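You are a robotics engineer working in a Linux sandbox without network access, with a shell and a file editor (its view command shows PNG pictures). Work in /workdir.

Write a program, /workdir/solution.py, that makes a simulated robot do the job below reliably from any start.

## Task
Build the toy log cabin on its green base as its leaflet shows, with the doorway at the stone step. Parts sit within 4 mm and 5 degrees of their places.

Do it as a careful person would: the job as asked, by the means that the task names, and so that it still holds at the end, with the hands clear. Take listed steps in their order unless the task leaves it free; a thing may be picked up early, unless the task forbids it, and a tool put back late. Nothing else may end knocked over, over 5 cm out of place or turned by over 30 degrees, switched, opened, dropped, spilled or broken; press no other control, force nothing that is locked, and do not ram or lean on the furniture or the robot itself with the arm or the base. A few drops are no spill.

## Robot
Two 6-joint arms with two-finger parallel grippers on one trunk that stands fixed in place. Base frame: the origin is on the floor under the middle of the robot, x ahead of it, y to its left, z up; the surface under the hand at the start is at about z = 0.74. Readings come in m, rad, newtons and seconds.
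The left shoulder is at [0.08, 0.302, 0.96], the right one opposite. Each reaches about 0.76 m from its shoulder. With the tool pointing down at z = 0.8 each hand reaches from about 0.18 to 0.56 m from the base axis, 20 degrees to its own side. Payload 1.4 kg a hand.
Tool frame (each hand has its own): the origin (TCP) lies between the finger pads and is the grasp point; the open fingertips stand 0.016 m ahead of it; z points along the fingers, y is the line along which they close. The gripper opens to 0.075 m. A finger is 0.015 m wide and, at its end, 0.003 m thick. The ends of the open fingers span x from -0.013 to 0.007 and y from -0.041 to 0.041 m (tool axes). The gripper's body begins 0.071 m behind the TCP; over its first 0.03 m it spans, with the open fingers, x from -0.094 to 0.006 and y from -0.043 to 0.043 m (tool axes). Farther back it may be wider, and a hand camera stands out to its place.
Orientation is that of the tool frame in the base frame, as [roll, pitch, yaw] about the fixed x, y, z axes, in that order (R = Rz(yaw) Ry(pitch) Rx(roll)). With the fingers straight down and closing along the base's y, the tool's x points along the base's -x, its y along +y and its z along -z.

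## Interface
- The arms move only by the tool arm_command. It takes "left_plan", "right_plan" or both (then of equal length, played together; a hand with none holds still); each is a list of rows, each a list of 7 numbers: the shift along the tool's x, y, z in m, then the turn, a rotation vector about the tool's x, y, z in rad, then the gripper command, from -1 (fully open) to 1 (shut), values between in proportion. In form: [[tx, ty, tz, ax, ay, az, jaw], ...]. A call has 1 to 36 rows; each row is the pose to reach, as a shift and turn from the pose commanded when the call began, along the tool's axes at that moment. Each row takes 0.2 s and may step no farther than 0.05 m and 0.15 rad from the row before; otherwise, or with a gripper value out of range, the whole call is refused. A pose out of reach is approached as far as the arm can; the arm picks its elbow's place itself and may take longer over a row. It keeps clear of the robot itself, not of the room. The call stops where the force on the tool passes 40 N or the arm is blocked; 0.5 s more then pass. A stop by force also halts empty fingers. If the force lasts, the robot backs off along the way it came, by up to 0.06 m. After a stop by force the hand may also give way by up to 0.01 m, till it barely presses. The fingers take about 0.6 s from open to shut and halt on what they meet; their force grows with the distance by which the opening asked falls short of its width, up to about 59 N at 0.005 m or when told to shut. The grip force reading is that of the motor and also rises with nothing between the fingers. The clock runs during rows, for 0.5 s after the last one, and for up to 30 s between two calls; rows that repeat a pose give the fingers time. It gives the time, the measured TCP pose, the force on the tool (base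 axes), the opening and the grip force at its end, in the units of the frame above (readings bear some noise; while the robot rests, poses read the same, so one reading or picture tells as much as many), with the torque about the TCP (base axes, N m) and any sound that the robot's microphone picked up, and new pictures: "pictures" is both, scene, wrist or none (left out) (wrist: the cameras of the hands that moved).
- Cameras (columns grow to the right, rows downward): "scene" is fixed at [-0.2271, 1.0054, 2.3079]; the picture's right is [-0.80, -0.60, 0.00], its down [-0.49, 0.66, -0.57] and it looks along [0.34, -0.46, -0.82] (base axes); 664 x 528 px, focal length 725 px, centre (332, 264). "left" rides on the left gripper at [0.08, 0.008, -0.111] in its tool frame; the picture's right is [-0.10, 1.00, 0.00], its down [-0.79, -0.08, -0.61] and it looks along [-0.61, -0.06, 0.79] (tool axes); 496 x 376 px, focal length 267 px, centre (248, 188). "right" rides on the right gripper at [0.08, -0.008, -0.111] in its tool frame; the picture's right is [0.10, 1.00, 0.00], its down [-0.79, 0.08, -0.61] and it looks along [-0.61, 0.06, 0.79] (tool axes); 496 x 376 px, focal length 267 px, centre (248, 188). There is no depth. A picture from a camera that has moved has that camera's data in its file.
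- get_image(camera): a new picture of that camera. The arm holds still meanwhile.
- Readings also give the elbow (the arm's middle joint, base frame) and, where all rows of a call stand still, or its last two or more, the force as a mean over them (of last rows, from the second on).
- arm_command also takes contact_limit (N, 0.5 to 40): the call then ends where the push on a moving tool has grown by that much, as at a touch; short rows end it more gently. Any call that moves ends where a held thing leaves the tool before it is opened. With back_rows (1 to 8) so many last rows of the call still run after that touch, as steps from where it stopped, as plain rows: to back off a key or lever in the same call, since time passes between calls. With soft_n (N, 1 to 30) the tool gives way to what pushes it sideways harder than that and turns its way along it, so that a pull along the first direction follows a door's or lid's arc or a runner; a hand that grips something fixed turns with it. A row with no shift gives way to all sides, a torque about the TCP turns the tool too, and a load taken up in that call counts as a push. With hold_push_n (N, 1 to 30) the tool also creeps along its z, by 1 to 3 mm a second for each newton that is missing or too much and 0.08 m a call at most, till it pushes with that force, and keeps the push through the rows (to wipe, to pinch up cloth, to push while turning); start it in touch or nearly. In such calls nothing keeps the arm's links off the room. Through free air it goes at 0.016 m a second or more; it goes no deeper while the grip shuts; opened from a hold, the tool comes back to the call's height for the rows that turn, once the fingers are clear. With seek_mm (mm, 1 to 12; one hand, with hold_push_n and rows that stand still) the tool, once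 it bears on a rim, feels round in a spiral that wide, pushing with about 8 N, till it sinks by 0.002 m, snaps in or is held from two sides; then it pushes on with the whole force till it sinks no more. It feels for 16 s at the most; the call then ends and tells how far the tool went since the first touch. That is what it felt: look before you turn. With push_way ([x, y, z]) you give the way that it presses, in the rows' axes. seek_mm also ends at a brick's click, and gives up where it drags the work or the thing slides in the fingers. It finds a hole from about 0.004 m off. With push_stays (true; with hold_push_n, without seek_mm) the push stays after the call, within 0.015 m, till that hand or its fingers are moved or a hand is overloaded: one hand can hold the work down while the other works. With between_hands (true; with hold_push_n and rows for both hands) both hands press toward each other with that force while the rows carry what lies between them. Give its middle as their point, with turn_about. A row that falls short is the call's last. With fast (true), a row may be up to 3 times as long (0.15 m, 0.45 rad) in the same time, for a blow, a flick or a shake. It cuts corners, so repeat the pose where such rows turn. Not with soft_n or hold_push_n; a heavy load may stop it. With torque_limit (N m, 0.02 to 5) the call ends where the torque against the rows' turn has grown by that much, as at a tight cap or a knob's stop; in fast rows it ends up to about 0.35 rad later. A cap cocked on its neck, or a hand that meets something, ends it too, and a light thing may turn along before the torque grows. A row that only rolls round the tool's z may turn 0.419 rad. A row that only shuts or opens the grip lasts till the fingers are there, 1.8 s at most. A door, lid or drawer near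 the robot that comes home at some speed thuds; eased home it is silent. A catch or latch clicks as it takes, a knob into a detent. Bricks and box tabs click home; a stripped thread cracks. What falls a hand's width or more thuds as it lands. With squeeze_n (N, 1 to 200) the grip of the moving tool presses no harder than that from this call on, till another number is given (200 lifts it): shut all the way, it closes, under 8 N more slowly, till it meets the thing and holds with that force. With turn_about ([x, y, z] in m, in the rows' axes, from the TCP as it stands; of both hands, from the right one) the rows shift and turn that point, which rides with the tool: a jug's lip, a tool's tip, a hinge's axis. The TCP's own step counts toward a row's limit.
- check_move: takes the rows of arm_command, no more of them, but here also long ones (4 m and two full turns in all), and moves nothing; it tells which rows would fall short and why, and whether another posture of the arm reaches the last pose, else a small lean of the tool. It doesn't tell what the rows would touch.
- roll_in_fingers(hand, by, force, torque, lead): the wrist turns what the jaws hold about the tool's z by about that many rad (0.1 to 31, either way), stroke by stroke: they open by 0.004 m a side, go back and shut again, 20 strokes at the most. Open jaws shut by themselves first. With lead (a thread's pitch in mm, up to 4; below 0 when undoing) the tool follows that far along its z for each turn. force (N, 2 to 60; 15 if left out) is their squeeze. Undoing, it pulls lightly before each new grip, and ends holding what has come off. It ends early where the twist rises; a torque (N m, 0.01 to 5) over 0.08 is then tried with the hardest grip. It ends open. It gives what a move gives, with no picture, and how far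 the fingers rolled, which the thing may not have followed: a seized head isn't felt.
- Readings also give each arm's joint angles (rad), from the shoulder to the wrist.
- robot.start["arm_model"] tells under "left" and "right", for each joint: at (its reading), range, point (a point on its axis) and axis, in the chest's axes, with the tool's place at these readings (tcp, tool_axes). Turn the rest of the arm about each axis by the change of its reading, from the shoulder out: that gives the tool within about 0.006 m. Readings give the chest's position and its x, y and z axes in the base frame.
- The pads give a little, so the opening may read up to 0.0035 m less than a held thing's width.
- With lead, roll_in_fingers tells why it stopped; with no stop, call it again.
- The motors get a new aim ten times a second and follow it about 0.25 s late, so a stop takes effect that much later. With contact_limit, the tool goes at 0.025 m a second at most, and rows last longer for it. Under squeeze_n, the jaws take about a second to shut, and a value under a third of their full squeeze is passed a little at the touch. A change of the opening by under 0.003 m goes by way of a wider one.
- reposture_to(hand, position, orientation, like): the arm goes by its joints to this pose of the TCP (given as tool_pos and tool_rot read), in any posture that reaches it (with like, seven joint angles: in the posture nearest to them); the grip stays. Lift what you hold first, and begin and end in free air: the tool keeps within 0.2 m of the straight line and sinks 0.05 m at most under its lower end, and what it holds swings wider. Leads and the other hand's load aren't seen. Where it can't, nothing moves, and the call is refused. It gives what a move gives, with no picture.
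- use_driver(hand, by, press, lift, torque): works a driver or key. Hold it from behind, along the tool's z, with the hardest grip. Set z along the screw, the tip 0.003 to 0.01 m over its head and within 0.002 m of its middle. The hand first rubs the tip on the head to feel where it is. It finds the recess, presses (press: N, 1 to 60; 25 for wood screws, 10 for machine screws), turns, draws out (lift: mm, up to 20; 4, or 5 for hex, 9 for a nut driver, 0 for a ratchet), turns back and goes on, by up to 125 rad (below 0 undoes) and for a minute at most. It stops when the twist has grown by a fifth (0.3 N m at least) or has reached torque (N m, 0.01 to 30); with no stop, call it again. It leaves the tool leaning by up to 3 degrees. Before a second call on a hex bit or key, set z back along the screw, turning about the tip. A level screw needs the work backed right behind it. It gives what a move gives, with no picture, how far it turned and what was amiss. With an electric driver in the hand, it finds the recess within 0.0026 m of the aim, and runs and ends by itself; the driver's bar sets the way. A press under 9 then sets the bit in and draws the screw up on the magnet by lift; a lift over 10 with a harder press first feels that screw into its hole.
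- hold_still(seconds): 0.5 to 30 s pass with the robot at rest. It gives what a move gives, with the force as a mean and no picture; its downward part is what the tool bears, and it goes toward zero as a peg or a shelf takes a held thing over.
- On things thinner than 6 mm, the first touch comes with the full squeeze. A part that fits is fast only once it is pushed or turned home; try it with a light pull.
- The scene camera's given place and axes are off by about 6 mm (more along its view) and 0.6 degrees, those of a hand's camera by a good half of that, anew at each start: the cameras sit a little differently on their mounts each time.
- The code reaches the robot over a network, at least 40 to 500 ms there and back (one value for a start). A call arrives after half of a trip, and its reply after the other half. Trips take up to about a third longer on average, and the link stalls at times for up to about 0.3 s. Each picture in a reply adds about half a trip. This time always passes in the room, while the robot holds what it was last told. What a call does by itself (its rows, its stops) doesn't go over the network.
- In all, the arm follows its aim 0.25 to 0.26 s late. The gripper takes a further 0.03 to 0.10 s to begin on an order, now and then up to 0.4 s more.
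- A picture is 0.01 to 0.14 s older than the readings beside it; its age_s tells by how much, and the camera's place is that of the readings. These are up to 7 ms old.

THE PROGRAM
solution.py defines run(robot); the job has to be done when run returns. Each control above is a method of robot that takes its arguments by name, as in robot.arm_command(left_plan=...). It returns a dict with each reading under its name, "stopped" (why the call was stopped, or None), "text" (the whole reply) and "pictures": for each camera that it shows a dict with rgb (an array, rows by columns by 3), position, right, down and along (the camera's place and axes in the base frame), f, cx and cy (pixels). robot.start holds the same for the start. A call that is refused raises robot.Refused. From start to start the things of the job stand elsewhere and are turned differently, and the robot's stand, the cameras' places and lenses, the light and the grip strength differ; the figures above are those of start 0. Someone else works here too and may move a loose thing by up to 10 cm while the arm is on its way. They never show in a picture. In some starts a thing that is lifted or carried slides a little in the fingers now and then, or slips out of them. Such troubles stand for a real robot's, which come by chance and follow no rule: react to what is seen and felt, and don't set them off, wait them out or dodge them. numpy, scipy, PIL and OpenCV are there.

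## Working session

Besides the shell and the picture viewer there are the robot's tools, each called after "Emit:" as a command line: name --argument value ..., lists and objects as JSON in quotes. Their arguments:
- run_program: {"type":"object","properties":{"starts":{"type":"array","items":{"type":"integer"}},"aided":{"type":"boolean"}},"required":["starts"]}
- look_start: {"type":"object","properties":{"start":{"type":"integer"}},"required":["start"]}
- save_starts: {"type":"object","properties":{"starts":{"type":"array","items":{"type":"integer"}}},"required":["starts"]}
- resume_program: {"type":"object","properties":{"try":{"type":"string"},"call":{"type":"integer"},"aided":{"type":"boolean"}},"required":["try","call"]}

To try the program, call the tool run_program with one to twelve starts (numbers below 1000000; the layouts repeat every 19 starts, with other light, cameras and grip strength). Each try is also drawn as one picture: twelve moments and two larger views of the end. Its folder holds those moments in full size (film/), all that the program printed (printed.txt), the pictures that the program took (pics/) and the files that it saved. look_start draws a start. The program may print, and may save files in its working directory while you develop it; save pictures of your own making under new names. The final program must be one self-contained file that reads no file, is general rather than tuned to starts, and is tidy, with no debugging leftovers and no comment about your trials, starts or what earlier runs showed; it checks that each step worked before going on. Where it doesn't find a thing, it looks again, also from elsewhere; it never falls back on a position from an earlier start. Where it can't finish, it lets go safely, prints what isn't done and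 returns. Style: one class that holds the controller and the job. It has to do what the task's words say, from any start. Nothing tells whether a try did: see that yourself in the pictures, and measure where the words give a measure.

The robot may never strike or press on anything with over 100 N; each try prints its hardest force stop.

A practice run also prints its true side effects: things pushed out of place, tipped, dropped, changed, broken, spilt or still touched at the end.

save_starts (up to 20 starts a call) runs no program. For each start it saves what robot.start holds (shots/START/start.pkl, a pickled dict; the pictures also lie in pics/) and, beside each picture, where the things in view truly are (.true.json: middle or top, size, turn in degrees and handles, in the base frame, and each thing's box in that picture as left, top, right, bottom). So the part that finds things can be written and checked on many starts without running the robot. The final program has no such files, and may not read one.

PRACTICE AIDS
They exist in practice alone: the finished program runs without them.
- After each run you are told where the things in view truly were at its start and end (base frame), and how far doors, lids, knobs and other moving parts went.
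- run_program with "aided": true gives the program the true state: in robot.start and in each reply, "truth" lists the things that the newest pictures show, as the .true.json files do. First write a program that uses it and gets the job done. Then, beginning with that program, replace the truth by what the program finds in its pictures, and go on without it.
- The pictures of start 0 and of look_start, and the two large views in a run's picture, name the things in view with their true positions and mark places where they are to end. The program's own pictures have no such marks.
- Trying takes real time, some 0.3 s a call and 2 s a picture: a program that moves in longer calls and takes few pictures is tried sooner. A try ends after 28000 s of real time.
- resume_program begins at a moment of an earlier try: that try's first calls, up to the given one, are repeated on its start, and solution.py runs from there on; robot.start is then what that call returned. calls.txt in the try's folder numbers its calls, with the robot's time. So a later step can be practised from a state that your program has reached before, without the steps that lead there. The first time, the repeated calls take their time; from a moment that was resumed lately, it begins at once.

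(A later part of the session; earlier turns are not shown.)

```bash
cd /workdir && cat src/e_class.py src/f_look.py
```

```text
class GiveUp(Exception):
    """The job cannot be carried on."""


class Slipped(Exception):
    """A part has left the fingers."""


class CabinBuilder:
    """What is known of the arms and the parts, the means to move and look, and the job itself."""

    def __init__(self, robot):
        self.robot = robot
        self.mean, self.cov = np.zeros(0), np.zeros((0, 0))
        self.arms = [self.new_arm('left', 1), self.new_arm('right', -1)]
        self.base, self.parts, self.seats = None, [], SEATS
        self.interest, self.table = 1.0 * IN_REACH, np.zeros(len(CELLS))
        self.fixtures = [(SHAPES['robot'], np.eye(4)), (SHAPES['unseen'], pose((0.5, 0, TABLE_Z)))]
        self.sides = np.array([-0.44, 0.56])
        self.setbacks, self.searched = Counter(), False
        self.random = np.random.default_rng(0)

    # The filter. A frame hangs on its parent by an anchor pose and a small, uncertain twist.

    def new_slot(self, sigma):
        slot = slice(len(self.mean), len(self.mean) + len(sigma))
        self.mean, self.cov = np.pad(self.mean, (0, len(sigma))), np.pad(self.cov, (0, len(sigma)))
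        self.cov[slot, slot] = np.diag(sigma ** 2)
        return slot

    def new_frame(self, parent, anchor, sigma, **more):
        return Record(parent=parent, anchor=anchor, slot=self.new_slot(sigma), **more)

    def new_arm(self, name, side):
        start = self.robot.start
        chain = arm_chain(start, name)
        angles = joint_readings(chain, start, name)
        arm = Record(name=name, side=side, chain=chain, angles=angles, command=angles,
                     lag=np.zeros(6), push=np.zeros((2, 6)), opening=OPEN, width=start[name + '_width'],
                     held=None, parked=False, views=None, cast=colour_cast(start['pictures'][name]),
                     parent=self.new_frame(None, np.eye(4), spread(6, 6, 6, 0.4, 0.4, 0.4)),
                     slot=self.new_slot(ARM_ERRORS))
        arm.hand = self.new_frame(arm, np.eye(4), spread(1.5, 1.5, 1.5, 0.5, 0.5, 0.5), kind='hand')
        arm.camera = self.new_frame(arm.hand, camera_mount(side), spread(2.5, 2.5, 4.5, 0.35, 0.35, 0.35))
        return arm

    def errors(self, arm, angles, lag):
        """What has to be added to an arm's joint readings, and the terms that make it up."""
        terms = error_terms(arm.chain, angles, lag)
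        return terms @ self.mean[arm.slot] - PLAY * lag, terms

    def true_angles(self, arm):
        return arm.angles + self.errors(arm, arm.angles, arm.lag)[0]

    def local(self, frame):
        return moved(frame.anchor, self.mean[frame.slot])

    def locate(self, frame):
        """A frame's pose in the room, and how its twist depends on the filter's state."""
        if frame is None:
            return np.eye(4), np.zeros((6, len(self.mean)))
        if hasattr(frame, 'chain'):
            errors, terms = self.errors(frame, frame.angles, frame.lag)
            local, twists, _ = forward(frame.chain, frame.angles + errors)
            own = twists @ terms
        else:
            local, own = self.local(frame), np.eye(6)
        place, effect = self.locate(frame.parent)
        effect = adjoint(inv(local)) @ effect
        effect[:, frame.slot] += own
        return place @ local, effect

    def place(self, frame):
        return self.locate(frame)[0]

    def relate(self, viewer, frames):
        """The poses of frames as seen from another, and how their twists depend on the state."""
        origin, by_viewer = self.locate(viewer)
        places, effects = zip(*map(self.locate, frames))
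        places = inv(origin) @ np.array(places)
        return places, np.vstack([effect - adjoint(inv(place)) @ by_viewer
                                  for place, effect in zip(places, effects)])

    def loosen(self, frame, sigma):
        self.cov[frame.slot, frame.slot] += np.diag(sigma ** 2)

    def reset(self, frame, parent, anchor, sigma):
        frame.parent, frame.anchor = parent, anchor
        self.mean[frame.slot] = self.cov[frame.slot] = self.cov[:, frame.slot] = 0
        self.loosen(frame, sigma)

    def hand_over(self, frame, parent):
        """Hangs a frame on another parent and keeps all that is known of it."""
        places, effect = self.relate(parent, [frame])
        change = np.eye(len(self.mean))
        change[frame.slot] = effect
        frame.parent, frame.anchor = parent, places[0]
        self.mean[frame.slot] = 0
        self.cov = change @ self.cov @ change.T

    def gain(self, effect, information):
        return self.cov @ effect.T @ inv(np.eye(len(effect)) + information @ effect @ self.cov @ effect.T)

    def cov_after(self, effect, information):
        gain = self.gain(effect, information)
        kept = np.eye(len(self.mean)) - gain @ information @ effect
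        cov = kept @ self.cov @ kept.T + gain @ information @ gain.T
        return (cov + cov.T) / 2

    def assume(self, viewer, frame, place, sigma):
        """Takes in that a frame has this pose as seen from another."""
        (seen,), effect = self.relate(viewer, [frame])
        information = np.diag(sigma ** -2)
        self.mean = self.mean + self.gain(effect, information) @ information @ twist_to(seen, place)
        self.cov = self.cov_after(effect, information)

    # Looking.

    def match(self, view, arm, bodies, trust, reaches, prior):
        """Fits the state to a picture's edges. Gives each body's support and edges found, and the covariance."""
        solids = [body.solid for body in bodies]
        places, effect = self.relate(arm.camera, bodies)
        for reach in reaches:
            edges = visible_edges(view, solids, places)
            start = edge_motion(view, edges, places)[0]
            offsets, clear = find_edges(view, edges, start, reach)
            for _ in range(3):
                pixels, slopes = edge_motion(view, edges, places)
                miss = offsets - ((pixels - start) * edges.normals).sum(1)
                weight = clear * trust[edges.body] * (edges.coloured | (reach < 5))
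                weight = weight / (1 + (2 * miss / reach) ** 2) ** 2
                weight /= (1 + np.bincount(edges.body, weight)[edges.body] / 60) * (reach / 2) ** 2
                information, pull = normal_equations(edges, slopes, miss, weight, len(bodies))
                gain = self.gain(effect, information)
                self.mean = prior + gain @ (pull + information @ effect @ (self.mean - prior))
                places, effect = self.relate(arm.camera, bodies)
        found = (clear > 0) & (abs(miss) < 1.3)
        self.shown = Record(edges=edges, pixels=pixels, miss=miss, clear=clear, found=found)  # DEV
        return Record(support=np.array([support(edges, slopes, found, i) for i in range(len(bodies))]),
                      found=np.bincount(edges.body, found, len(bodies)), cov=self.cov_after(effect, information))

    def outline(self, view, arm, body):
        return silhouette(view, body.solid, inv(self.place(arm.camera)) @ self.place(body))

    def view_from(self, arm, picture):
        """A picture made ready for use. The robot's trunk and the hand hide some of it."""
        view, arm.hand.solid = make_view(picture, arm.cast), hand_shape(round(arm.width, 4))
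        view.blocked = behind_robot(view, self.place(arm.camera))
        view.hidden = grown(view.blocked | self.outline(view, arm, arm.hand), 4)
        view.hidden[250:] = True
        return view

    def fit_fingers(self, arm, picture):
        view = self.view_from(arm, picture)
        self.cov = self.match(view, arm, [arm.hand], np.ones(1), (24, 16, 10, 6, 3, 2), self.mean).cov

    def observe(self, arm, picture, focus=None):
        """Brings all that is known into line with a picture; the part in focus gets more care."""
        view = self.view_from(arm, picture)
        if self.base is None and not self.find_base(view, arm):
            return
        self.cov[arm.slot, arm.slot][-6:, -6:] += np.diag(DRIFT / 5) ** 2
        if arm.held:
            self.refresh(arm.held)
        areas = {part: (self.outline(view, arm, part) & ~view.hidden).sum() for part in self.things()}
        bodies = [arm.hand] + [part for part in areas if areas[part] > 40]
        trust = np.array([arm.held is None] + [True] * (len(bodies) - 1), float)
        prior = self.mean
        landmark = max((part for part in areas if part.parent is None), key=areas.get)
        if areas[landmark] > 300:
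            self.take_hint(view, arm, landmark)
        fit = self.match(view, arm, bodies, trust, (10, 6, 3, 2), prior)
        absent = np.array([0] + [self.absence(view, arm, body) for body in bodies[1:]])
        self.note('fit', [(b.kind, round(q, 2), round(a, 2)) for b, q, a in zip(bodies, fit.support, absent)])  # DEV
        least = np.array([(0.3 if body is focus else 0.5) * (body in self.loose()) for body in bodies])
        cabin = np.array([self.base in (body, body.parent) for body in bodies])
        astray = areas[self.base] > 4000 and fit.support[cabin].max() < 0.25
        gone = is_gone(absent, fit.support) | (fit.support < least) | (cabin & astray)
        if gone.any():
            self.mean, trust = prior, trust * ~gone
            fit = self.match(view, arm, bodies, trust, (10, 6, 3, 2), prior)
        self.cov = fit.cov
        for body, share, found, lack in zip(bodies, fit.support, fit.found, absent):
            there = not is_gone(lack, share)
            body.support, body.found = share * there, found * there
        if astray:
            self.refit(view, arm, bodies, trust, self.base)
        self.base.lost = astray and self.base.support < 0.25
        if focus in bodies and focus.support < focus.expected:
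            self.refit(view, arm, bodies, trust, focus)
            focus.expected = np.clip(focus.support - 0.1, 0.25, 0.7)
        for part in self.loose():
            if part in bodies and is_gone(self.absence(view, arm, part), part.support):
                self.forget(part)
        if arm.held is None:
            self.discover(view, arm)

    def refresh(self, part):
        """Each picture shows a held part alike, so only a clear shift is kept from the last one."""
        shift = self.mean[part.slot]
        self.reset(part, part.parent, moved(part.anchor, shift - np.clip(shift, -part.play, part.play)), part.play)

    def forget(self, part):
        """Strikes a part off the list, and makes the table round its last place worth a look."""
        self.note('forget', part.kind)  # DEV
        self.parts.remove(part)
        self.rouse(0.1 + 2 * (norm(CELLS[:, :2] - self.place(part)[:2, 3], axis=1) < 0.15))

    def rouse(self, interest):
        self.interest, self.searched = self.interest + interest * IN_REACH, False
        for arm in self.arms:
            arm.views = None

    def loose(self, kind=None):
        return [part for part in self.parts if part.parent is None and kind in (None, part.kind)]

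    def missing(self):
        return Counter(seat.kind for seat in SEATS) - Counter(part.kind for part in self.parts)

    def things(self):
        return [self.base, *self.parts] if self.base else []

    def absence(self, view, arm, body):
        """The share of a body's outline in which the ground shows."""
        labels = view.labels[grown(self.outline(view, arm, body), -1) & ~view.hidden]
        return ((labels == TABLE) | ((labels == GREEN) & (body is not self.base))).sum() / (len(labels) + 30)

    def shift_by_colour(self, view, arm, body, steps):
        """The place in the camera's frame, near the known one, where a body covers its colour best."""
        others = [self.outline(view, arm, part) for part in self.parts if part is not body]
        worth = colour_worth(view, body.solid.colour, np.any([view.hidden, *others], 0))
        return climb(view, worth, body.solid.bulk, self.relate(arm.camera, [body])[0][0], steps)[1]

    def take_hint(self, view, arm, body):
        """Where the camera's place is too unsure for edges, starts from a body's patch of colour."""
        (place,), effect = self.relate(arm.camera, [body])
        doubt = effect @ self.cov @ effect.T
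        if np.sqrt(np.trace(doubt[:3, :3])) * view.focal / norm(place[:3, 3]) < 6:
            return
        steps = np.diag(spread(8, 8, 6, 2, 2, 3))[range(6) if body is self.base else [0, 1]]
        found = self.shift_by_colour(view, arm, body, steps)
        sigma = spread(2, 2, 2, 1.5, 1.5, 1) if body is self.base else spread(2, 2, 9, 9, 9, 9)
        miss, cov = twist_to(place, found), self.cov
        if miss @ inv(doubt + np.diag(sigma ** 2)) @ miss < 36:
            self.assume(arm.camera, body, found, sigma)
        self.cov = cov

    def refit(self, view, arm, bodies, trust, part):
        """Fits a part afresh from several starts, and keeps the best fit if it is clearly better.

        The farther a fit has a held part slide from where it was gripped, the more edges have to bear it out.
        """
        def slide():
            return abs((part.grip.tool @ self.local(part))[2, 3]) if part is arm.held else 0

        index = bodies.index(part)
        trust = np.where(np.arange(len(bodies)) == index, 1, trust)
        sigma, ways = spread(4, 2, 4, 4, 6, 3) if part.parent else spread(5, 5, 0.2, 1, 0.2, 5), [0, 1, 5]
        starts = [self.local(part)]
        if part is self.base:
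            sigma = spread(16, 16, 0.1, 0.05, 0.05, 6)
        elif part is arm.held:
            sigma, ways = np.where(part.sliding, 4, 2) * part.play, np.flatnonzero(part.sliding)
            starts += [inv(part.grip.tool) @ pose(-drop * MM * UP) for drop in range(0, 21, 5)]
        along = np.eye(3)[ways[0]] * MM
        shifts = [-5 * along, 5 * along, 5 * MM * UP, -14 * along, 14 * along]
        starts += [starts[0] @ pose(shift) for shift in shifts[:5 if part.parent else 2]]
        found = self.place(arm.camera) @ self.shift_by_colour(view, arm, part, np.diag(sigma)[ways])
        mean, cov, slid = self.mean, self.cov, slide()
        best = (max(part.support + 0.1, 0.35), mean, cov, part.anchor)
        for count, start in enumerate([inv(self.place(part.parent)) @ found, *starts]):
            if best[0] > 0.85 or (count > 2 and part.support > 0.6):
                break
            self.mean, self.cov = mean.copy(), cov.copy()
            self.reset(part, part.parent, start, sigma)
            fit = self.match(view, arm, bodies, trust, (6, 3, 2), self.mean)
            self.note('refit', part.kind, round(fit.support[index], 2), fit.found[index], part.found, twist_to(starts[0], self.local(part)) / UNIT)  # DEV
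            needed = (0.95 + 40 * np.clip(slide() - slid, 0, 0.01)) * part.found
            if fit.support[index] > best[0] and fit.found[index] > needed and self.absence(view, arm, part) < 0.25:
                part.support, part.found, slid = fit.support[index], fit.found[index], slide()
                best = (part.support, self.mean, fit.cov, start)
        _, self.mean, self.cov, part.anchor = best

    def find_base(self, view, arm):
        if ((view.labels == GREEN) & ~view.hidden).sum() < 8000:
            return False
        camera = self.place(arm.camera)
        misfit, place = recognise_base(view, camera, view.hidden)
        self.note('base', round(misfit, 2))  # DEV
        step = silhouette(view, shape(SHAPES['base'].pieces[1:2]), place)
        if misfit < 0.15 and (step & ~view.hidden & (view.labels > GREEN)).sum() > max(200, 0.6 * step.sum()):
            self.base = self.new_frame(None, level(camera @ place, TABLE_Z), spread(40, 40, 0.1, 0.05, 0.05, 10),
                                       kind='base', solid=SHAPES['base'], support=1, lost=False)
        return self.base is not None

    def discover(self, view, arm):
        """Adds the loose parts that are not known well, and maps the free table.

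        A part has to show whole, but for an end at the table's very front, under the robot's trunk.
        """
        sure = [part for part in self.things() if part is self.base or part.parent or part.support > 0.8]
        known = grown(np.any([self.outline(view, arm, part) for part in sure], 0), 3)
        cut = view.hidden.copy()
        cut[[0, -1]] = cut[:, [0, -1]] = True
        camera, ground_shows = self.place(arm.camera), known | (view.labels == TABLE)
        odd = np.zeros_like(cut)
        for colours, kinds, size in (([WOOD, BROWN, RED], KINDS[:-1], 0.25),
                                     ([GREY], KINDS[-1:], 0.09 * ('chimney' in self.missing()))):
            patches = grown(grown(np.isin(view.labels, colours) & ~known & ~view.hidden, -1), 1)
            blobs = cv2.connectedComponents(patches.astype(np.uint8))[1]
            for index in np.flatnonzero(np.bincount(blobs.ravel())[1:] > 120) + 1:
                blob = blobs == index
                ring = grown(blob, 5) & ~grown(blob, 2) & ~cut
                if not ring.any() or ground_shows[ring].mean() < 0.7:
                    continue
                corners = ground(view, camera, np.argwhere(blob)[::20, ::-1], TABLE_Z)
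                if norm(corners - camera[:3, 3], axis=1).max() < 2.4 * (camera[2, 3] - TABLE_Z):
                    odd |= blob & (norm(np.ptp(corners, axis=0)) < size)
                    cuts = ground(view, camera, np.argwhere(grown(blob, 3) & cut)[:, ::-1], TABLE_Z + 0.01)
                    if (cuts[:, 0] < TABLE_FRONT + 0.025).all() and (norm(cuts - cuts[:1], axis=1) < 0.06).all():
                        self.add_part(view, arm, *recognise(view, camera, blob, known | cut, kinds))
        known = grown(np.any([self.outline(view, arm, part) for part in self.things()], 0), 4)
        self.map_table(view, camera, cut, known, grown(odd & ~known, -3))

    def add_part(self, view, arm, score, kind, place):
        """Takes a guess for a part if its edges bear it out better than those of a part known there."""
        if score < 0.7:
            return
        mean, cov = self.mean, self.cov
        part = self.new_frame(None, place, spread(8, 8, 0.2, 1, 0.2, 8), kind=kind, solid=SHAPES[kind],
                              seat=None, seated=False, handy=False, moves=0, failures=defaultdict(float))
        fit = self.match(view, arm, [arm.hand, part], np.arange(2), (5, 3, 2), self.mean)
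        part.support, self.cov = fit.support[1], fit.cov
        middle = np.array([[(*place[:3, 3], 0)]])
        rivals = [other for other in self.loose() if room_between(middle, [(other.solid, self.place(other))]) < 0.003]
        self.note('new', kind, round(score, 2), round(part.support, 2), len(rivals))  # DEV
        if part.support < max([0.7] + [other.support + 0.05 for other in rivals]):
            self.mean, self.cov = mean, cov
        elif [other.kind for other in rivals] == [kind]:
            same = rivals[0]
            turns = part.solid.symmetries
            turn = turns[np.trace(inv(self.place(same)) @ self.place(part) @ turns, axis1=1, axis2=2).argmax()]
            self.reset(same, part, turn, np.zeros(6))
            self.hand_over(same, None)
            same.support, self.mean, self.cov = part.support, self.mean[:-6], self.cov[:-6, :-6]
        else:
            self.parts = [other for other in self.parts if other not in rivals] + [part]

    def map_table(self, view, camera, cut, known, odd):
        """Notes where the table shows. Round odd patches, which no known part explains, interest grows."""
        points = carry(inv(camera), CELLS)
        x, y = np.clip(project(view, points), 0, view.size - 1).astype(int).T
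        seen = ~cut[y, x] & (norm(points, axis=1) < 2.5 * (camera[2, 3] - TABLE_Z))
        self.table += np.where(view.labels[y, x] == TABLE, 1, -0.3 * ~known[y, x]) * seen
        round_odd = grown((seen & odd[y, x]).reshape(len(CELL_X), -1), 7).ravel()
        self.interest = np.where(round_odd, 3, self.interest * np.where(seen, 0.08, 1))
```

```bash
cd /workdir && cat src/g_move.py src/i_plan.py
```

```text
    # Moving. Paths are planned in true joint angles.

    def solve(self, arm, hands, bend=LEAST_BEND):
        """The true joint angles that bring the hand to these poses, and whether they do."""
        return inverse(arm.chain, inv(self.local(arm.parent)) @ hands @ inv(self.local(arm.hand)), bend)

    def hand_at(self, arm, angles):
        return self.local(arm.parent) @ forward(arm.chain, angles)[0] @ self.local(arm.hand)

    def reading_for(self, arm, angles, lag):
        return angles - self.errors(arm, angles - self.errors(arm, angles, lag)[0], lag)[0]

    def take_readings(self, arm, angles):
        turn, arm.angles = angles - arm.angles, angles
        arm.lag = np.clip(arm.lag + turn / PLAY, -1, 1)
        kept, drift = np.exp(-norm(turn) / 0.4), slice(arm.slot.stop - 6, arm.slot.stop)
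        self.mean[drift] *= kept
        self.cov[drift] *= kept
        self.cov[:, drift] *= kept
        self.cov[drift, drift] += np.diag(DRIFT ** 2) * (1 - kept ** 2)

    def send(self, arm, commands, opening=None, **options):
        """Plays joint commands as rows; a new opening comes with the last. Gives the last reply.

        Rows count from the pose last commanded. A call that is cut short leaves that pose unknown,
        so it is then set anew; a stop also takes the other hand's command back to where that hand is.
        """
        for first in range(0, len(commands), 36):
            tools = forward(arm.chain, np.array([arm.command, *commands[first:first + 36]]))[0]
            rows = np.c_[twist_to(tools[0], tools[1:]), np.full(len(tools) - 1, 1 - 2 * arm.opening / OPEN)]
            last = first + 36 >= len(commands)
            if last and opening is not None:
                arm.opening, rows[-1, 6] = opening, 1 - 2 * opening / OPEN
            reply = self.robot.arm_command(**{arm.name + '_plan': rows.tolist()}, **(options if last else {}))
            arm.command = commands[first:first + 36][-1]
            if reply['stopped'] or 'out of reach' in reply['text']:
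                self.note('STOP', reply['stopped'], [l for l in reply['text'].split('\n') if 'reach' in l])  # DEV
                return {**self.reanchor(arm, reply), 'stopped': reply['stopped'] or 'out of reach'}
        return reply

    def reanchor(self, arm, reply):
        for each in self.arms if reply['stopped'] else [arm]:
            each.command = joint_readings(each.chain, reply, each.name)
        with suppress(self.robot.Refused):
            reply = self.robot.reposture_to(hand=arm.name, position=reply[arm.name + '_tool_pos'],
                                            orientation=reply[arm.name + '_tool_rot'],
                                            like=reply[arm.name + '_joint angles'])
        return reply

    def read(self, reply):
        for arm in self.arms:
            arm.width = reply[arm.name + '_width']
            self.take_readings(arm, joint_readings(arm.chain, reply, arm.name))

    def drive(self, arm, path, step=STRIDE, look=True, focus=None, free=True):
        """Moves through joint angles, making up for friction and backlash, and then looks.

        Joints that are to stay get a command in the middle of their dead band, where they don't creep.
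        """
        commands, corners = [arm.command], []
        here, lag, way = self.true_angles(arm), arm.lag, np.zeros(6)
        for there in path:
            way = np.where(abs(there - here) > 1e-4, np.sign(there - here), way)
            lag = np.where(way, way, lag)
            lead = way * (dead_band(arm.chain, there) + np.where(way > 0, *arm.push)) - SAG
            if step < STRIDE:
                commands += joint_steps(arm.chain, commands[-1], self.reading_for(arm, here, lag) + lead, STRIDE)
            corners.append(self.reading_for(arm, there, lag))
            commands += joint_steps(arm.chain, commands[-1], corners[-1] + lead, step)
            here = there
        rest = max(2 - len(commands), min(1 + look * (1 + (here[2] < TRAVEL_BEND)), len(commands) // 4))
        reply = self.send(arm, commands[1:] + commands[-1:] * rest, **({'pictures': 'wrist'} if look else {}))
        for corner in corners[:-1] if not reply['stopped'] else ():
            self.take_readings(arm, corner)
        self.read(reply)
        miss = (arm.angles - corners[-1]) * abs(way)
        self.note('drive', len(commands) - 1 + rest, way.astype(int), miss * 1000, reply['stopped'] or '')  # DEV
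        if step == STRIDE or reply['stopped']:
            arm.push = arm.push / 2
        elif free:
            arm.push = np.clip(arm.push - 0.5 * miss * way * np.array([way > 0, way < 0]), -0.005, 0.01)
        if arm.held and (arm.width < arm.held.grip.least - MM or 'left the tool' in (reply['stopped'] or '')):
            raise Slipped
        if look:
            pictures = reply.get('pictures') or self.robot.get_image(camera=arm.name)['pictures']
            self.observe(arm, pictures[arm.name], focus)
        return not reply['stopped']

    def relax(self, arm, **options):
        self.drive(arm, [self.true_angles(arm)], CREEP, **options)

    def set_fingers(self, arm, opening):
        slack = joint_steps(arm.chain, arm.command, arm.angles - SAG, STRIDE) or [arm.command]
        self.read(self.send(arm, slack + slack[-1:], opening, squeeze_n=SQUEEZE))

    def joint_twists(self, arm, frame):
        """A frame's twist for each joint's turn, as columns."""
        return adjoint(inv(self.place(frame)) @ self.place(arm)) @ forward(arm.chain, self.true_angles(arm))[1]

    def nudge(self, arm, frame, goal, gauge, caution):
        """Brings a frame nearer to a goal, by those joints that do more good than their jitter harms."""
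        in_tool = inv(self.place(arm)) @ self.place(frame)
        used = np.array(list(product((0, 1), repeat=6)))[:, None]
        there = np.tile(self.true_angles(arm), (len(used), 1))
        low, high = joint_limits(arm.chain)
        for _ in range(2):
            tools, twists, _ = forward(arm.chain, there)
            miss = gauge @ twist_to(self.local(arm.parent) @ tools @ in_tool, goal)[..., None]
            effects = gauge @ adjoint(inv(in_tool)) @ twists * used
            rows = np.swapaxes(effects, 1, 2)
            turns = np.linalg.solve(rows @ effects + 100 * np.eye(6), rows @ miss)
            turns = np.clip(there + turns[..., 0], low - 0.025, high + 0.025) - there
            there = there + turns
        left = miss - effects @ turns[..., None]
        best = ((left ** 2).sum((1, 2)) + caution * ((effects * jitter(there[0])) ** 2).sum((1, 2))).argmin()
        return best > 0 and self.drive(arm, [there[best]], CREEP, look=False)

    def misfit(self, frame, goal, gauge):
        """How far a frame is from a goal. A gauge turns a twist into shares of what is allowed."""
        self.note('miss', twist_to(self.place(frame), goal) / UNIT, (gauge @ twist_to(self.place(frame), goal)))  # DEV
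        return abs(gauge @ twist_to(self.place(frame), goal)).max()

    def settle(self, arm, frame, goal, gauge, tries):
        """Nudges a frame to a goal by the arm's readings alone. Says whether the arm has moved."""
        for done in range(tries):
            if self.misfit(frame, goal, gauge) < 1 + done / 15:
                return done > 0
            if not self.nudge(arm, frame, goal, gauge, 0.25 if done < tries - 2 else 1):
                return done > 0
        return True

    def steer(self, arm, frame, goal, gauge, focus):
        """Settles and looks till a frame is seen at its goal, which is asked for anew after each look.

        Gives the misfit that is left.
        """
        for done in range(3):
            if self.misfit(frame, goal(), gauge) < 1.2 + done / 8 or self.apart(frame, goal()):
                break
            if not self.settle(arm, frame, goal(), gauge, 7):
                break
            self.relax(arm, focus=focus)
        return self.misfit(frame, goal(), gauge)

    def apart(self, frame, goal):
        """Whether a frame is too far from a goal to be nudged there."""
        return (abs(twist_to(self.place(frame), goal)) > spread(40, 40, 40, 20, 20, 20)).any()

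    def hand_cloud(self, arm, opening):
        """The balls that stand for a hand and what it holds."""
        held = [carry_balls(self.local(arm.held), part_balls(arm.held.solid))] if arm.held else []
        return np.vstack([hand_balls(round(opening, 3)), *held])

    def obstacles(self, skip=None, seat=None):
        """What stands on the table now, or what will stand there when a seat's turn has come."""
        things = [part for part in self.things() if part is not skip and part.parent in (None, self.base)]
        built = []
        if seat:
            turn = self.seats.index(seat)
            wanted = [later.kind for later in self.seats[turn + 1:]] + ['base']
            things = [part for part in things if part.kind in wanted and part.parent is None]
            built = [(SHAPES[done.kind], self.place(self.base) @ done.place) for done in self.seats[:turn]]
        return [(part.solid, self.place(part)) for part in things] + built

    def room(self, arm, angles, opening, obstacles, loaded=True):
        """How much room an arm has at each of these postures; the fingers may come closest."""
        hands, wrist = self.hand_at(arm, angles), forward(arm.chain, angles)[2][..., 3:5, :]
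        wrist = np.concatenate([carry(self.local(arm.parent), wrist), np.full((len(angles), 2, 1), 0.05)], -1)
        cloud = self.hand_cloud(arm, opening) if loaded else hand_balls(opening)
        balls = np.concatenate([carry_balls(hands, cloud), wrist], 1)
        gaps = np.minimum(room_between(balls, obstacles), room_between(balls, self.fixtures) - 0.004)
        y, z, radius = np.moveaxis(balls[..., 1:], -1, 0)
        gaps = np.minimum(gaps, np.minimum(y - self.sides[0], self.sides[1] - y) - radius)
        gaps = np.minimum(gaps, np.minimum(y * arm.side + 0.27, z - TABLE_Z + np.where(radius, 0.008, 0.02)) - radius)
        return (gaps - 0.006 * (radius > 0)).min(1)

    def has_room(self, arm, hand, skip=None):
        """Whether a hand pose is in reach and clear of all but one part."""
        angles = self.solve(arm, hand[None])[0]
        return (norm(twist_to(self.hand_at(arm, angles[0]), hand)[:3]) < 0.004
                and self.room(arm, angles, max(arm.opening, arm.width), self.obstacles(skip))[0] > -0.002)

    def route(self, arm, hand):
        """The lowest path to a hand pose that keeps well over all that stands on the table."""
        opening, obstacles = max(arm.opening, arm.width), self.obstacles()
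        goal = self.solve(arm, hand)[0]
        ends = self.hand_at(arm, np.array([self.true_angles(arm), goal]))
        x, y, z, radius = np.moveaxis(carry_balls(ends, self.hand_cloud(arm, opening)), -1, 0)
        near = norm(ends[0, :2, 3] - ends[1, :2, 3]) < 0.03 and norm(twist_to(*ends)[3:]) < 0.3
        floor = ends[:, 2, 3].max() if near else TABLE_Z + 0.064 + (ends[:, 2, 3] - z.min(1)).max()
        _, side, top = SHAPES['robot'].high
        under = (z - radius < top) & (abs(y) - radius < side)
        ends[:, 0, 3] += np.maximum(0, (SHAPES['robot'].high[0] + 0.015 + radius - x) * under).max(1)
        bend, lows = LEAST_BEND if near else TRAVEL_BEND, self.solve(arm, ends)[0]
        wanted = np.full(7, 0.008 if near else 0.016)
        wanted[[0, -1]] = np.minimum(wanted[0], self.room(arm, lows, opening, obstacles) - 0.002)
        routes = []
        for pull, height in product((0, 0.06, 0.14), floor + np.arange(0, 0.17, 0.02)):
            tops = ends.copy()
            tops[:, 2, 3] = np.maximum(ends[:, 2, 3], height)
            highs = self.solve(arm, tops)[0]
            vias = self.hand_at(arm, np.linspace(*self.solve(arm, tops, bend)[0], 4))
            vias[:, 2, 3] = np.linspace(*tops[:, 2, 3], 4)
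            vias[:, 0, 3] -= np.clip(vias[:, 0, 3] - 0.42, 0, pull)
            path = np.vstack([lows[0], highs[0], self.solve(arm, vias, bend)[0], highs[1], lows[1]])
            rooms = self.room(arm, np.linspace(path[:-1], path[1:], 7).reshape(-1, 6), opening, obstacles)
            routes.append((np.maximum(wanted - rooms.reshape(7, -1), 0).sum(), path))
            if routes[-1][0] == 0:
                break
        path = np.vstack([min(routes, key=lambda route: route[0])[1], goal])
        self.note('travel', len(routes), round(min(route[0] for route in routes) * 1000))  # DEV
        for i in reversed(range(len(path) - 1)):
            path[i] = np.where(abs(path[i] - path[i + 1]) < 0.01, path[i + 1], path[i])
        return path

    def travel(self, arm, hand, **options):
        """Takes a hand to a pose, with the other one out of the way. After a stop it tries once more, slowly."""
        for other in self.arms:
            if other is not arm and not other.parked:
                self.park(other)
        arm.parked = False
        return any(self.drive(arm, self.route(arm, hand), step, **options) for step in (STRIDE, STRIDE / 2))

    def park(self, arm):
        for height in (0.96, 1.02):
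            hand = hand_pose((0.26, arm.side * 0.36, height), 10 * arm.side)
            arm.parked = arm.parked or self.drive(arm, self.route(arm, hand), look=False)
        if not arm.parked:
            raise GiveUp(f'the {arm.name} arm is stuck')

    # Planning.

    def rate(self, arm, part, places, obstacles, among, picking=False):
        """The cost of some of the grips on a part, at each of these places and in each of its turns."""
        tools, entries, rises, openings, swings = (
            grip_values(part.kind, name) for name in ('tool', 'entry', 'rise', 'opening', 'swings'))
        places = (places[:, None] @ part.solid.symmetries)[:, :, None]
        costs = np.zeros((*places.shape[:2], len(tools))) + np.where(among, 0, np.inf)
        if picking:
            chosen = np.isfinite(costs) & swings
            swung = carry_balls((places @ entries @ inv(tools))[chosen], part_balls(part.solid))
            costs[chosen] = np.where(room_between(swung, obstacles + self.fixtures).min(1) > 0, 0, np.inf)
            tools = entries
        low = places @ tools
        for hands in (low, pose(way_out(low) * (rises[:, None] + 0.01)) @ low):
            angles, chosen = np.zeros((*costs.shape, 6)), np.isfinite(costs)
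            angles[chosen], reached = self.solve(arm, hands[chosen])
            costs[chosen] += np.where(reached, (np.maximum(0.9 - angles[chosen, 2], 0) / 0.4) ** 2, np.inf)
            for opening in np.unique(openings[np.isfinite(costs).any((0, 1))]):
                chosen = np.isfinite(costs) & (openings == opening)
                room = self.room(arm, angles[chosen], opening, obstacles, loaded=False)
                costs[chosen] += np.where(room > MM, (np.maximum(0.006 - room, 0) / 0.003) ** 2, np.inf)
        chosen = np.isfinite(costs)
        costs[chosen] += 2 * (room_between(carry_balls(hands[chosen], SIGHT), self.fixtures).min(1) < 0)
        return costs

    def rate_pick(self, arm, part, among, seat=None):
        """The cost of the grips on a part where it lies, now or when a seat's turn has come."""
        costs = self.rate(arm, part, self.place(part)[None], self.obstacles(part, seat), among, picking=True)[0]
        return costs + grip_values(part.kind, 'cost') + part.failures[arm]

    def rate_put(self, arm, part, seat, among):
        goal = self.place(self.base) @ seat.place
        costs = self.rate(arm, part, goal[None], self.obstacles(part, seat), among)[0]
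        return costs + grip_values(part.kind, 'doubt') + 2 * self.setbacks[seat, arm]

    def best_move(self, arm, part, here, there, **target):
        """The cheapest way to take a part to a seat or a spot, given the costs of the grips at both ends."""
        costs = here[:, None] + there
        first, second, index = np.unravel_index(costs.argmin(), costs.shape)
        turn, grip = part.solid.symmetries[first], Record(**vars(grips_for(part.kind)[index]))
        grip.tool, grip.entry = turn @ grip.tool, turn @ grip.entry
        choice = np.full(here.shape, False)
        choice[first, index] = True
        return Record(cost=costs.min(), arm=arm, part=part, grip=grip, choice=choice,
                      turn=part.solid.symmetries[second] @ inv(turn), **target)

    def free_spots(self, part):
        """Places on the table, in reach of an arm, where a part has room all round."""
        x, y, yaw = np.array(list(product(np.arange(0.27, 0.6, 0.04), np.arange(-0.4, 0.45, 0.04),
                                          range(0, 180, 30)))).T
        spots = pose(np.c_[x, y, 0 * x + TABLE_Z - part.solid.low[2]]) @ turned('z', yaw)
        balls = carry_balls(spots, part_balls(part.solid))
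        room = room_between(balls, self.obstacles(part) + self.fixtures).min(1)
        cells = ((balls[..., :2] - CELLS[0, :2]) / CELL).round().astype(int)
        free = grown(self.table.reshape(len(CELL_X), -1) >= 0, -4)[cells[..., 0], cells[..., 1]].all(1)
        chosen = np.flatnonzero(free & (room > 0.012) & (np.hypot(x - 0.06, abs(y) - 0.3) < 0.52))
        return spots[self.random.permutation(chosen)[:150]]

    def relays(self, part, seat, picks):
        """Moves that set a part down on a free spot; their cost includes the way on to its seat."""
        def cheapest(costs):
            return np.isfinite(costs.min(0)) & (costs.min(0) <= np.sort(costs.min(0))[9])

        spots, onward, moves = self.free_spots(part), [], []
        for arm in self.arms:
            puts = self.rate_put(arm, part, seat, ~grip_values(part.kind, 'swings')) + grip_values(part.kind, 'cost')
            costs = self.rate(arm, part, spots, self.obstacles(part, seat), cheapest(puts))
            onward.append((costs + puts.min(0)).min((1, 2)))
        for arm, here in picks.items():
            costs = self.rate(arm, part, spots, self.obstacles(part), cheapest(here))
            for spot, there, rest in zip(spots, costs, np.min(onward, 0)):
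                detour = 3 + 2 * norm((spot - self.place(part))[:2, 3]) + min(rest, 40)
                moves.append(self.best_move(arm, part, here, there + detour, seat=None, spot=spot))
        return moves

    def plan(self, seat, parts, straight=True):
        """The best move toward a seat: straight there if that is allowed, or first to a spot."""
        moves = []
        for limit in (4, np.inf):
            among = grip_values(seat.kind, 'cost') < limit
            picks = {part: {arm: self.rate_pick(arm, part, among) for arm in self.arms} for part in parts}
            for arm in self.arms if straight else ():
                puts = self.rate_put(arm, parts[0], seat, among)
                moves += [self.best_move(arm, part, picks[part][arm], puts, seat=seat) for part in parts]
            if any(move.cost < 7 for move in moves):
                break
        else:
            part = min(parts, key=lambda part: np.min(list(picks[part].values())))
            moves += self.relays(part, seat, picks[part])
        return cheapest_of(moves)

    def last_seat(self, part):
        return [seat for seat in self.seats if seat.kind == part.kind][-1]

    def is_endangered(self, part):
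        """Whether the growing cabin will make a loose part much harder to pick up than it is now."""
        def ease(limit, seat=None):
            return min(self.rate_pick(arm, part, grip_values(part.kind, 'cost') < limit, seat).min()
                       for arm in self.arms)

        part.handy = part.handy or part.moves > 0 or ease(3, self.last_seat(part)) < 5
        return not part.handy and ease(np.inf, self.last_seat(part)) > ease(np.inf) + 4

    def next_move(self, seat):
        """What to do for an open seat: clear what lies on it, save parts from being walled in, or fill it."""
        for part in sorted((part for part in self.parts if part.seat), key=lambda part: -part.seat.step):
            if part.seat.step > seat.step:
                return self.plan(part.seat, [part], straight=False)
        for part in self.loose():
            if part.kind != seat.kind and self.is_endangered(part):
                move = self.plan(self.last_seat(part), [part], straight=False)
                if move:
                    return move
        parts = [part for part in self.parts if part.seat is seat] or self.loose(seat.kind)
        move = self.plan(seat, parts)
        balls = np.array([carry_balls(self.place(part), part_balls(part.solid)) for part in parts])
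        gaps = {part: room_between(balls, [(part.solid, self.place(part))]).min()
                for part in self.loose() if part not in parts}
        for part in sorted(gaps, key=gaps.get):
            if move is None and gaps[part] < 0.04:
                move = self.plan(self.last_seat(part), [part], straight=False)
        return move

    def seat_place(self, seat):
        """A seat's pose on the base, shifted with the parts that it rests on."""
        points, shifts = carry(seat.place, seat.bearings), np.zeros(seat.bearings.shape)
        for below in self.parts:
            if below.seat and below.seat.step < seat.step:
                inside = np.max([depth_in(hull, carry(inv(below.due), points)) for hull in below.solid.hulls], 0)
                shifts[inside > -MM] = (carry(self.local(below) @ inv(below.due), points) - points)[inside > -MM]
        shifts -= np.clip(shifts, -seat.slack, seat.slack)
        span = points[-1] - points[0]
        yaw = np.cross(span, shifts[-1] - shifts[0])[2] / (span @ span + 1e-9)
        return pose(points.mean(0) + shifts.mean(0), yaw * UP) @ pose(-points.mean(0)) @ seat.place
```

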